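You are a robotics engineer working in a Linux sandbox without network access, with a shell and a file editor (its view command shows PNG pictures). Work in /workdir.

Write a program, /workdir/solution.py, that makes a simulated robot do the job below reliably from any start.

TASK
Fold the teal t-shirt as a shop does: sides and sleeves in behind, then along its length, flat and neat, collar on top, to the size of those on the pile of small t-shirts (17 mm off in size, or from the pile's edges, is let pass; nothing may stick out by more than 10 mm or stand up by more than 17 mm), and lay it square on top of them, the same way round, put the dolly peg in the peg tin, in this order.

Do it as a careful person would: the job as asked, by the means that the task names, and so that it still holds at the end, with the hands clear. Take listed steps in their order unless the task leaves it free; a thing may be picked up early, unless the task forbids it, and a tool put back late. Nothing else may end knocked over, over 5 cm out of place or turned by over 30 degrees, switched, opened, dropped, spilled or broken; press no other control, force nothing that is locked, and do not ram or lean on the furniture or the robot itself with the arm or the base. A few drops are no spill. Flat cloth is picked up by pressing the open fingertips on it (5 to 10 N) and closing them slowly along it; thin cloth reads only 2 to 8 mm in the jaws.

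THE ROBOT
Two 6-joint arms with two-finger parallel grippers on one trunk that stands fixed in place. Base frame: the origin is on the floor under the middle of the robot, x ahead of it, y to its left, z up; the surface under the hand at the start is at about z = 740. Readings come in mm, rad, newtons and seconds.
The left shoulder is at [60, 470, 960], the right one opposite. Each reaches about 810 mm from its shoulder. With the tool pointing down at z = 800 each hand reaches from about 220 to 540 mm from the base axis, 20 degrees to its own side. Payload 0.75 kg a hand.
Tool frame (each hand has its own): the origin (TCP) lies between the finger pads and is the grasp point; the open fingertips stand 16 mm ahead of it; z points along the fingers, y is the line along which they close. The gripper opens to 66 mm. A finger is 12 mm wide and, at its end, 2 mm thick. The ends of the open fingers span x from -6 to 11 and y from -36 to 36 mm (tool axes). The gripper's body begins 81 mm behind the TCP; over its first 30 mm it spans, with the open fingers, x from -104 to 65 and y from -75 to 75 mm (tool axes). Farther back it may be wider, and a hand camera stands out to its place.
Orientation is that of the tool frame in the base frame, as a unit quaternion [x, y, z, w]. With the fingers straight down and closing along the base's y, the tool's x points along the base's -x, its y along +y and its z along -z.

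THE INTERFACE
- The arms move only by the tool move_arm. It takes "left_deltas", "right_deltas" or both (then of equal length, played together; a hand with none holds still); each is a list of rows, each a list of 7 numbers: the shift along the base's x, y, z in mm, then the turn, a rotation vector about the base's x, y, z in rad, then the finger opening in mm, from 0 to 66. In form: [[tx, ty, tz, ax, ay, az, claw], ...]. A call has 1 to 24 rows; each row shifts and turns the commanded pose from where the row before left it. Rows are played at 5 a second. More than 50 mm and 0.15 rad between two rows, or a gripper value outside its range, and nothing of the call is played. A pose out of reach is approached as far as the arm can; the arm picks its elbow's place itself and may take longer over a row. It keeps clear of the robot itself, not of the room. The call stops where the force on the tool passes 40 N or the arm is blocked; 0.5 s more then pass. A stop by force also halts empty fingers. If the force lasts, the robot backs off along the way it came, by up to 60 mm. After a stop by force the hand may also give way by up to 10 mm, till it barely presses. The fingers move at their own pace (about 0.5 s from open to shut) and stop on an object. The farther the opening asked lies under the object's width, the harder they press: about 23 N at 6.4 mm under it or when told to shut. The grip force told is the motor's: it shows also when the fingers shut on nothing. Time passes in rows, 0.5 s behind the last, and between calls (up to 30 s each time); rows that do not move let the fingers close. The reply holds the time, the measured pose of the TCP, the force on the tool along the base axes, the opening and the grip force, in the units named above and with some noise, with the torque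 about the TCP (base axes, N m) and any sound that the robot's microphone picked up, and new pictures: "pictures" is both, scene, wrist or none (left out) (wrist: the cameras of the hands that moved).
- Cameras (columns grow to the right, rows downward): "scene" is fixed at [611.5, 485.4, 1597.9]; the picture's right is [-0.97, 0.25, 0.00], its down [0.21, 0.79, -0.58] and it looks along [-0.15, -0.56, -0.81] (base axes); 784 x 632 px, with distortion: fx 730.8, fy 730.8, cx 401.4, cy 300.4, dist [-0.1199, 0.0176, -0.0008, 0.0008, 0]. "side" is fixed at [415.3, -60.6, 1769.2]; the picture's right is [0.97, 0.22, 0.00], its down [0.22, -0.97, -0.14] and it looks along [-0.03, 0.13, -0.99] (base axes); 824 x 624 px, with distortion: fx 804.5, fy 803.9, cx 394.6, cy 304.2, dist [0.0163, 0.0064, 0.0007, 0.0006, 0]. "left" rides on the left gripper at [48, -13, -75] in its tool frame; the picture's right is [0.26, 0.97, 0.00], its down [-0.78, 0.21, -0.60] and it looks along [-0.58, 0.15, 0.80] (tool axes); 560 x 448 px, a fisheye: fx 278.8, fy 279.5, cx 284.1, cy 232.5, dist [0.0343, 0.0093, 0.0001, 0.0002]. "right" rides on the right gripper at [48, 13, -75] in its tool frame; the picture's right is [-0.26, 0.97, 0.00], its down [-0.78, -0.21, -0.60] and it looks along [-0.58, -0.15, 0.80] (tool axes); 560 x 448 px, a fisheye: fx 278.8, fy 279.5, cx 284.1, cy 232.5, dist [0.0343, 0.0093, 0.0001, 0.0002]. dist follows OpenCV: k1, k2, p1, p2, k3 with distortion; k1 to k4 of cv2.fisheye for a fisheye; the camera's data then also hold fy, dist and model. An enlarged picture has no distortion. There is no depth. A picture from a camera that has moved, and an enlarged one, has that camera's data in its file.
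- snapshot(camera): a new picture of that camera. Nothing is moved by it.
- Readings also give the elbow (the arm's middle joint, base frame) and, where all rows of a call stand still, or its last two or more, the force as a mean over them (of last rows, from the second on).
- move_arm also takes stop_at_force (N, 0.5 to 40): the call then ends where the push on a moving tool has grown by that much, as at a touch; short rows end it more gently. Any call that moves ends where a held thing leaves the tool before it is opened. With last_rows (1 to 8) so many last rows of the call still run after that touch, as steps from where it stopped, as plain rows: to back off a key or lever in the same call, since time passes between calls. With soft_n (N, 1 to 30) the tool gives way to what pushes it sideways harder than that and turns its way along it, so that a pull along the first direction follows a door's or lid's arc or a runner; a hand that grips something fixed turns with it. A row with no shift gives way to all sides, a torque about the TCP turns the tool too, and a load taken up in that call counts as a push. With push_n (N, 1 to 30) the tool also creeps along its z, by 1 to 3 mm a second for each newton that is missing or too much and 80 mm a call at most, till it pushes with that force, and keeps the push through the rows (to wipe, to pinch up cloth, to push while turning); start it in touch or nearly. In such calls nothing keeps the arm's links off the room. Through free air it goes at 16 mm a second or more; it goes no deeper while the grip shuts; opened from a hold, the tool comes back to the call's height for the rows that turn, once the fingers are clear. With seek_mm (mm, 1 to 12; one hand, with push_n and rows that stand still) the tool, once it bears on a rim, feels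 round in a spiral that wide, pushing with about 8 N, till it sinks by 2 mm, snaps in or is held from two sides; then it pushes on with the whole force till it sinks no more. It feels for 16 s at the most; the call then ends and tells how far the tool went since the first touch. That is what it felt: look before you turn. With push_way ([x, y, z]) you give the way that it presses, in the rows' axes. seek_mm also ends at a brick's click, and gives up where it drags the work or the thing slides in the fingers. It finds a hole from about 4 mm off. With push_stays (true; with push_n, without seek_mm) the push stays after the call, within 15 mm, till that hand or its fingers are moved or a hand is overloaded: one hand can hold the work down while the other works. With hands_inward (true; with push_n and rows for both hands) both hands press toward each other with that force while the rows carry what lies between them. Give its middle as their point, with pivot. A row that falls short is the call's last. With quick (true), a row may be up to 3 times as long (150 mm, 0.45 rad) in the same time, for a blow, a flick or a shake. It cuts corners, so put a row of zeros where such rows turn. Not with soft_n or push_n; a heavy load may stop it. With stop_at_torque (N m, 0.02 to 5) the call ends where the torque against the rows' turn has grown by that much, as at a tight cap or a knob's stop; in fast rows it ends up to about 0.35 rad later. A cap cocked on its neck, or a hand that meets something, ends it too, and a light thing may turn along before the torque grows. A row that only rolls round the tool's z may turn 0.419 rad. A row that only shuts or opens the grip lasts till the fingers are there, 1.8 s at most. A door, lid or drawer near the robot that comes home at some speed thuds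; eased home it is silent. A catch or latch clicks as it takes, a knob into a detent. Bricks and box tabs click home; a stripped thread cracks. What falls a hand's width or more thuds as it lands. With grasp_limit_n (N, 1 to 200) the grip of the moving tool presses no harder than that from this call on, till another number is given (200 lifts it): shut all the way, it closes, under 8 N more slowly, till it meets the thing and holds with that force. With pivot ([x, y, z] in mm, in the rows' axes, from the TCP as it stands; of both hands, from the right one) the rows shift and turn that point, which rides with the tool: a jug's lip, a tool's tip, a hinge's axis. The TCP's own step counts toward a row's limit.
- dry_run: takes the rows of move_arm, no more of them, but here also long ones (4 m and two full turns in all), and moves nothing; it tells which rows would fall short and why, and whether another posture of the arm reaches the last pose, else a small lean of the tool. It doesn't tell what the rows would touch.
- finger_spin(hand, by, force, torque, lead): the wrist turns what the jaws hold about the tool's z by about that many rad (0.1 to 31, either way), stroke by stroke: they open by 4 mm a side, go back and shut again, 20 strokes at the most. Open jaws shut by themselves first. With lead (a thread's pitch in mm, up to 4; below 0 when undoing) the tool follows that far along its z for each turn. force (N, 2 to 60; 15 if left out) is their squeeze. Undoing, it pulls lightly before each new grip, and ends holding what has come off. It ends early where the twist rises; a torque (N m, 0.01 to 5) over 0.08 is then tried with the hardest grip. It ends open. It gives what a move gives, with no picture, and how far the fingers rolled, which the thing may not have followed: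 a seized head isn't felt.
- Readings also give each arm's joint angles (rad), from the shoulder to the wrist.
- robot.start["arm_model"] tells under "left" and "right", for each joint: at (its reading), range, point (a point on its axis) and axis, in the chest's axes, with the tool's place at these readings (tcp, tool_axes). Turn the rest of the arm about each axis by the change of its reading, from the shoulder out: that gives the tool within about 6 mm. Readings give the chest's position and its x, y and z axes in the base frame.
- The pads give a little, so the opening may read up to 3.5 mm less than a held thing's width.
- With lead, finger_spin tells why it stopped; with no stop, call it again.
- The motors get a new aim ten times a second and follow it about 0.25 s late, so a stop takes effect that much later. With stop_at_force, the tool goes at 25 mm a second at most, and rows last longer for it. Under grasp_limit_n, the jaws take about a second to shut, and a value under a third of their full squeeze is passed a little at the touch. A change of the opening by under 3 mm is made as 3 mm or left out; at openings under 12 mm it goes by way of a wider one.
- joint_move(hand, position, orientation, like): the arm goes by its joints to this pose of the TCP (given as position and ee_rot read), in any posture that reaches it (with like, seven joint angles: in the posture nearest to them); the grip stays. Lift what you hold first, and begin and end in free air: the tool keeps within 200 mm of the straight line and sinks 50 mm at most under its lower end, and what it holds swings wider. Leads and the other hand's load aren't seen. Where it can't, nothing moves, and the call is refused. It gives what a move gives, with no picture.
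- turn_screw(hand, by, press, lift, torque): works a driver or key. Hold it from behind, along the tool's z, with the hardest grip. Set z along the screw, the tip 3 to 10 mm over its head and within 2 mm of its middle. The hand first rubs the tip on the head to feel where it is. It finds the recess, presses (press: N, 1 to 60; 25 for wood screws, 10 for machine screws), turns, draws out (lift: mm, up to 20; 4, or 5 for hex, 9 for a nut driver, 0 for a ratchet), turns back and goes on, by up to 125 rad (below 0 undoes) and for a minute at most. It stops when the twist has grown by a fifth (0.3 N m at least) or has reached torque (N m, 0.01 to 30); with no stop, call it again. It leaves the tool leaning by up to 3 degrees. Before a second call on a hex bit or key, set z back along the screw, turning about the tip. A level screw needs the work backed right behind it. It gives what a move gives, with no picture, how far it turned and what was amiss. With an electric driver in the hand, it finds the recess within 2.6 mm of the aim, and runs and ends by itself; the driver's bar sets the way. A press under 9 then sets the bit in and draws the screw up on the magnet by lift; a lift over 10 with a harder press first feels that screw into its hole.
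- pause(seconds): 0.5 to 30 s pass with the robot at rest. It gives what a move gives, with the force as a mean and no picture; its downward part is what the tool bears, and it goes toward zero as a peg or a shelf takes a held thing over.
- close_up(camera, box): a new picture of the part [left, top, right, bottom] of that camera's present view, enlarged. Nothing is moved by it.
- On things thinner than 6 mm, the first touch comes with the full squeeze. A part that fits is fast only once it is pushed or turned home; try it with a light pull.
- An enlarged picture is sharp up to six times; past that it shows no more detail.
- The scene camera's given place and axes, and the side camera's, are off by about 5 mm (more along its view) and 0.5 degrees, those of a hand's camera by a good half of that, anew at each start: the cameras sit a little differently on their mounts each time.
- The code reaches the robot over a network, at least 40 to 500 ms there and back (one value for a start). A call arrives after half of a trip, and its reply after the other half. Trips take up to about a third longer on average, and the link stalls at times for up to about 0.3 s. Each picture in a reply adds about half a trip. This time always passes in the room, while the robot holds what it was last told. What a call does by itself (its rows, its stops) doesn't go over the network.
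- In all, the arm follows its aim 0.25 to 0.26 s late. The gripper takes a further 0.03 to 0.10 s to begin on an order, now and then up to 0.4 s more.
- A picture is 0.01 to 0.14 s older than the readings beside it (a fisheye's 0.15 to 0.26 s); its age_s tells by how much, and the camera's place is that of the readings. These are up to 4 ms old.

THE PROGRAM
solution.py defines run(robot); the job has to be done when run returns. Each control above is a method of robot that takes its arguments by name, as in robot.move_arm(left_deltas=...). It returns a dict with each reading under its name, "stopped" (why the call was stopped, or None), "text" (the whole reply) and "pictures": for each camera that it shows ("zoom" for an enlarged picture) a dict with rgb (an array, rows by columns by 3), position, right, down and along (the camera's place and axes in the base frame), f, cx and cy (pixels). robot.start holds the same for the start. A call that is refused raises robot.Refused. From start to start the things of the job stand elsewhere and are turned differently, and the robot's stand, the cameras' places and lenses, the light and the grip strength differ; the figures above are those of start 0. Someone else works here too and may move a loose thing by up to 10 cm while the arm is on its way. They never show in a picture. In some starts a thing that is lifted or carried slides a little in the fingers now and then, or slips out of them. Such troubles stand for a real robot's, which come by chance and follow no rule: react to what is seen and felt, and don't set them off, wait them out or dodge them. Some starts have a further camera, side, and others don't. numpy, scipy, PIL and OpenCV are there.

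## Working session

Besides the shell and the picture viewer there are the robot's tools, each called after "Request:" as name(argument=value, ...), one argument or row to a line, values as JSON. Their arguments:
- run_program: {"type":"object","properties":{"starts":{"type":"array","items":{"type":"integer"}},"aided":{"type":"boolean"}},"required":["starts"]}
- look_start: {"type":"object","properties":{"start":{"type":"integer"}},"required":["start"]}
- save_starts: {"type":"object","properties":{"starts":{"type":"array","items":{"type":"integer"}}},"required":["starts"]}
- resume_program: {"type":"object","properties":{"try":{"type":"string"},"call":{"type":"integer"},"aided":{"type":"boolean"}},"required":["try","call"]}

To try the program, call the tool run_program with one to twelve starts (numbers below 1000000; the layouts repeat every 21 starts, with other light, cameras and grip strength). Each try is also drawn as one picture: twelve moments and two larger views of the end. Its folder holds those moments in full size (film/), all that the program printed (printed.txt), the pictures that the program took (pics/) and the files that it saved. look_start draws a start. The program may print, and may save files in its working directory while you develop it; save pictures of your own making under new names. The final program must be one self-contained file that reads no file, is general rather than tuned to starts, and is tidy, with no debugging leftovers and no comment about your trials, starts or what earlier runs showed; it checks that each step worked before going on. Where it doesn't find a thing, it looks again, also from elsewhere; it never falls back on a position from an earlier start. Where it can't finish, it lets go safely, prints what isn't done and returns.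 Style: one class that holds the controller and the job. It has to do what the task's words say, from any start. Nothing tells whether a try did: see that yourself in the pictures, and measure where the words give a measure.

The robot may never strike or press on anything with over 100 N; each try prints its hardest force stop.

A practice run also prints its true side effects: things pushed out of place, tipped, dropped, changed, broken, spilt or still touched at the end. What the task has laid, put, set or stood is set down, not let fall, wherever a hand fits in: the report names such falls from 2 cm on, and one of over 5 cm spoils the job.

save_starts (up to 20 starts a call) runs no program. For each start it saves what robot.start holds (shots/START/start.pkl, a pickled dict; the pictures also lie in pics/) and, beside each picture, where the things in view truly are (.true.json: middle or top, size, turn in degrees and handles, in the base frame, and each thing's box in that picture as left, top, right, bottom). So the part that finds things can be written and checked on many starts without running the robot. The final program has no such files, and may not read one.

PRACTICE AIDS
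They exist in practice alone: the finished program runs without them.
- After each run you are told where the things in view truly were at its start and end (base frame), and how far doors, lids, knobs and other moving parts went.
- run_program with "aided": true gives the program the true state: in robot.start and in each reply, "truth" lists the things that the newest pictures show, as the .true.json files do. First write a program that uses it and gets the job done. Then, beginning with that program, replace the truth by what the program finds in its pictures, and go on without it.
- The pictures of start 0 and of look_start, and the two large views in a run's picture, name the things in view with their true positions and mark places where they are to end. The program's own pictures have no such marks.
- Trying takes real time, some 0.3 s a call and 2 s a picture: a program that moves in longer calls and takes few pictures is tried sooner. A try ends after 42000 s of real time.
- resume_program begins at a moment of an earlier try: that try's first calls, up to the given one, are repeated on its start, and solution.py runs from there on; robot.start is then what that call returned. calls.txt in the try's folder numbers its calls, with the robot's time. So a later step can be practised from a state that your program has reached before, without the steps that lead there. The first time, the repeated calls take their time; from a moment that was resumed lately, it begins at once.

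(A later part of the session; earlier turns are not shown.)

View /workdir/a.png

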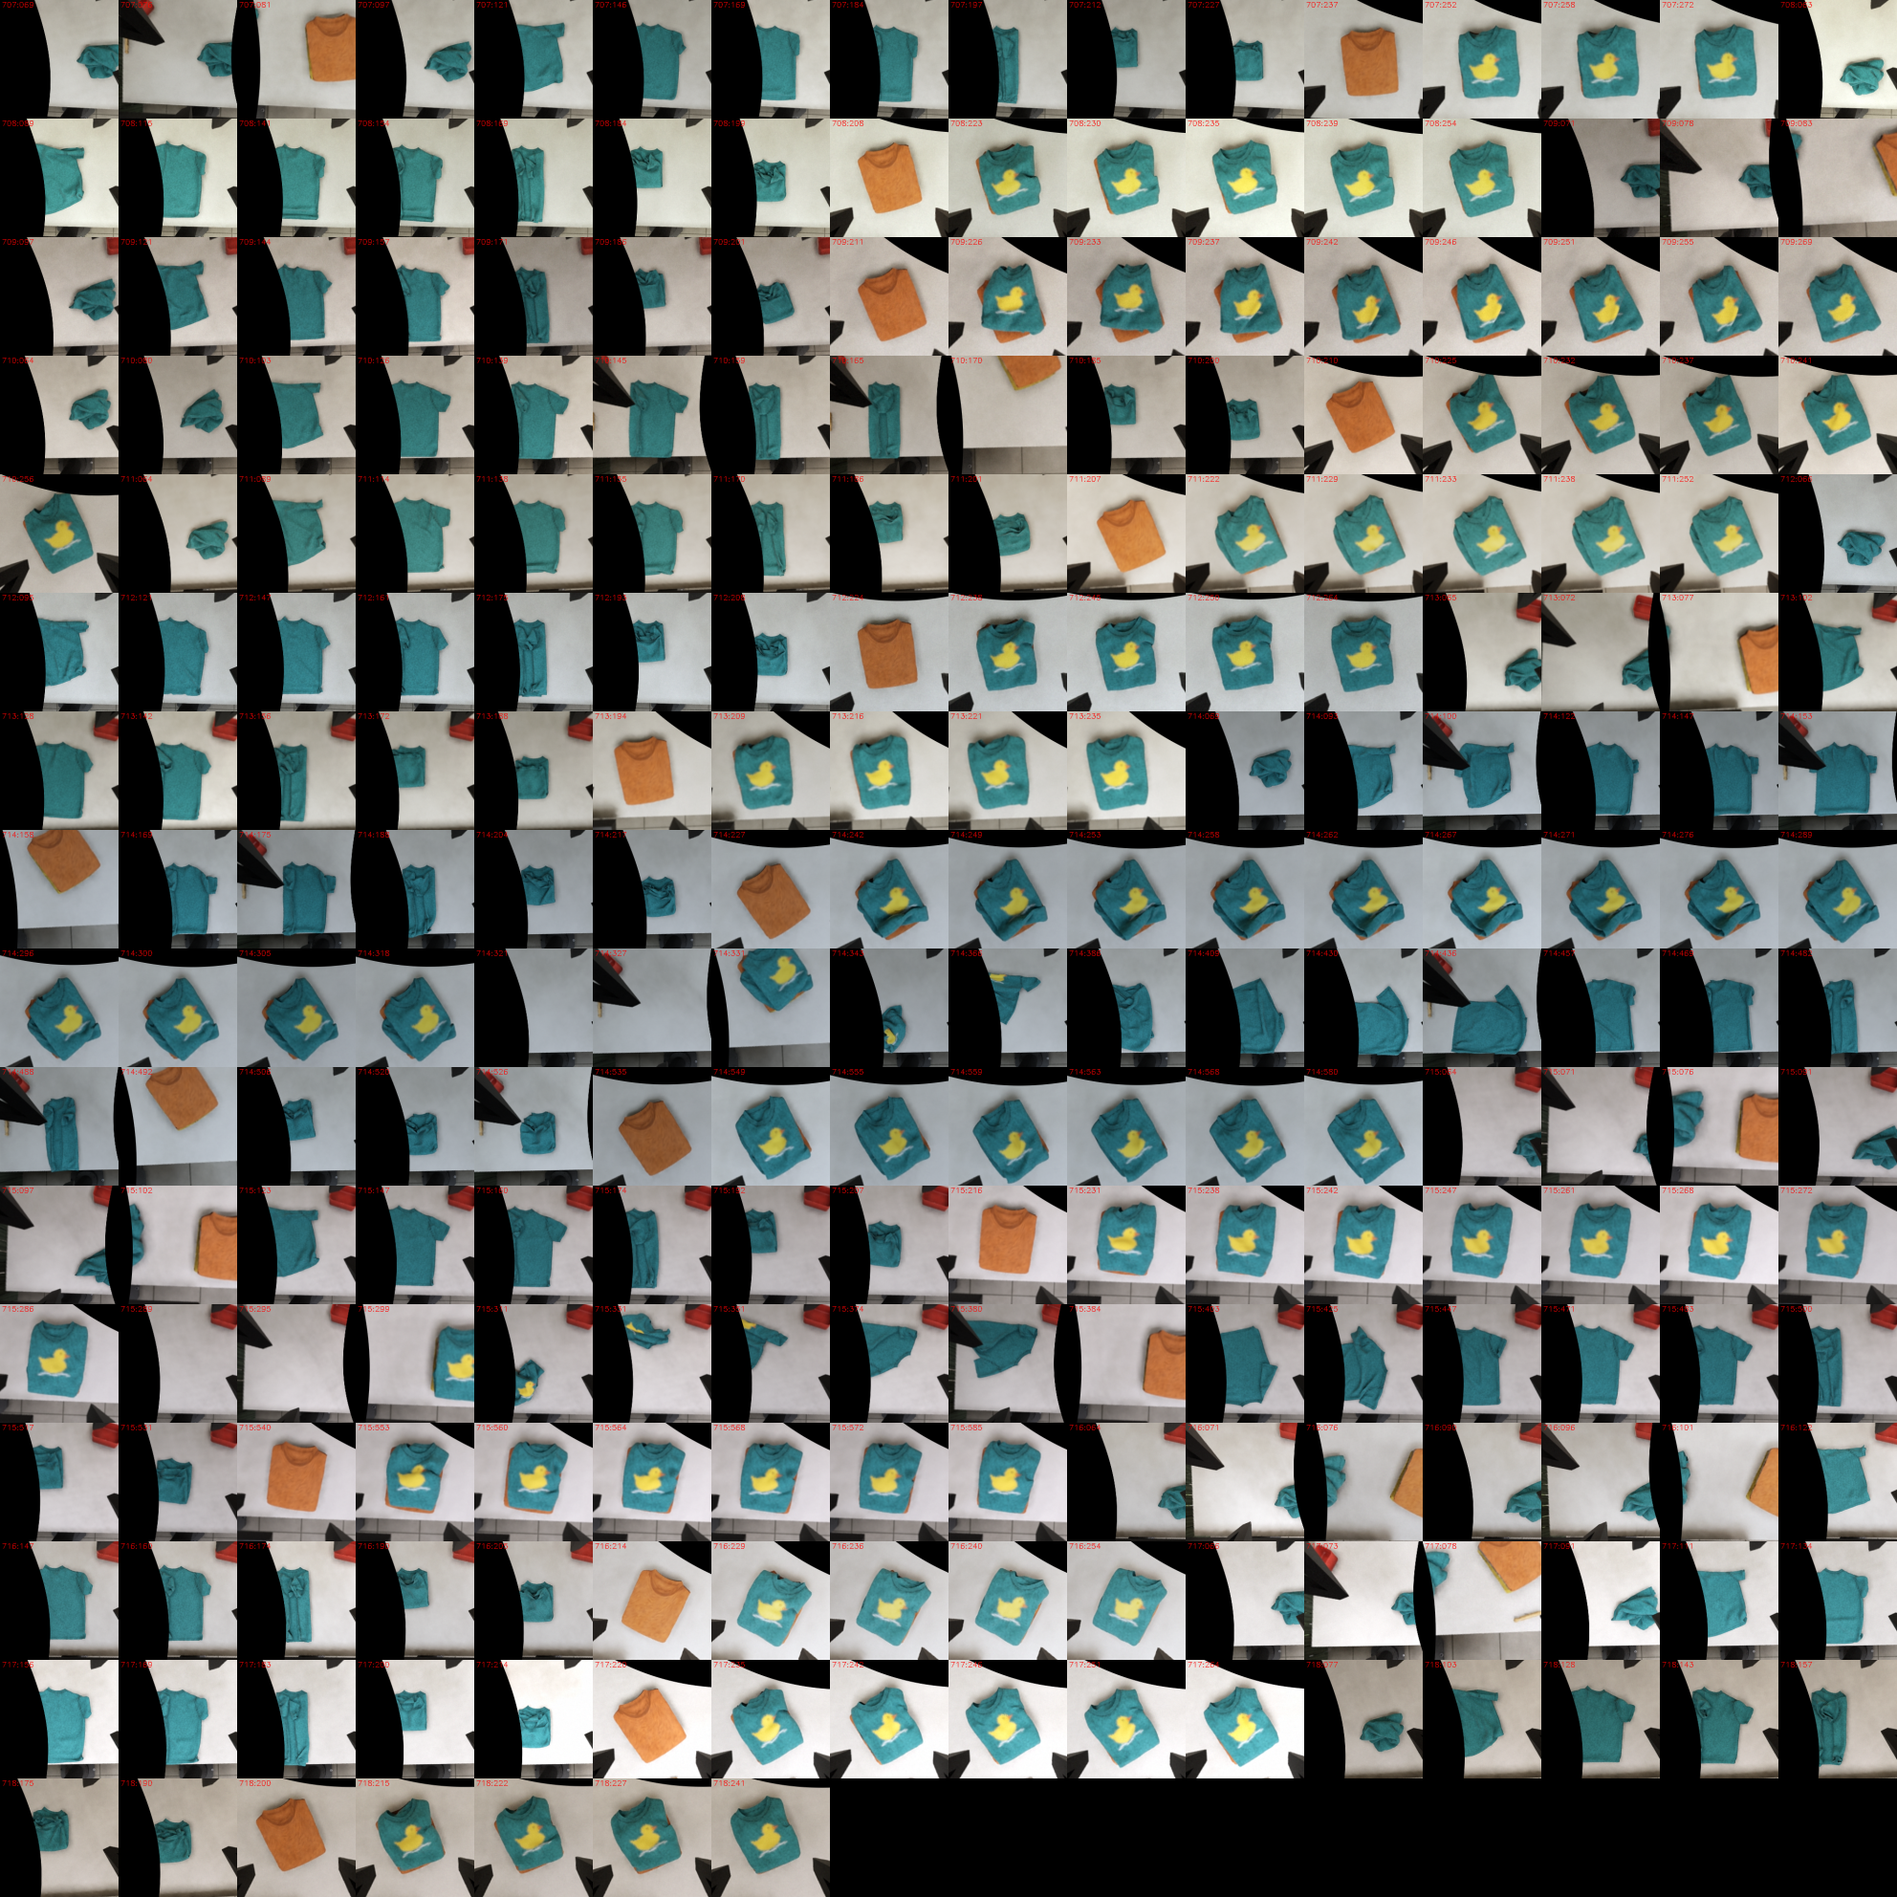

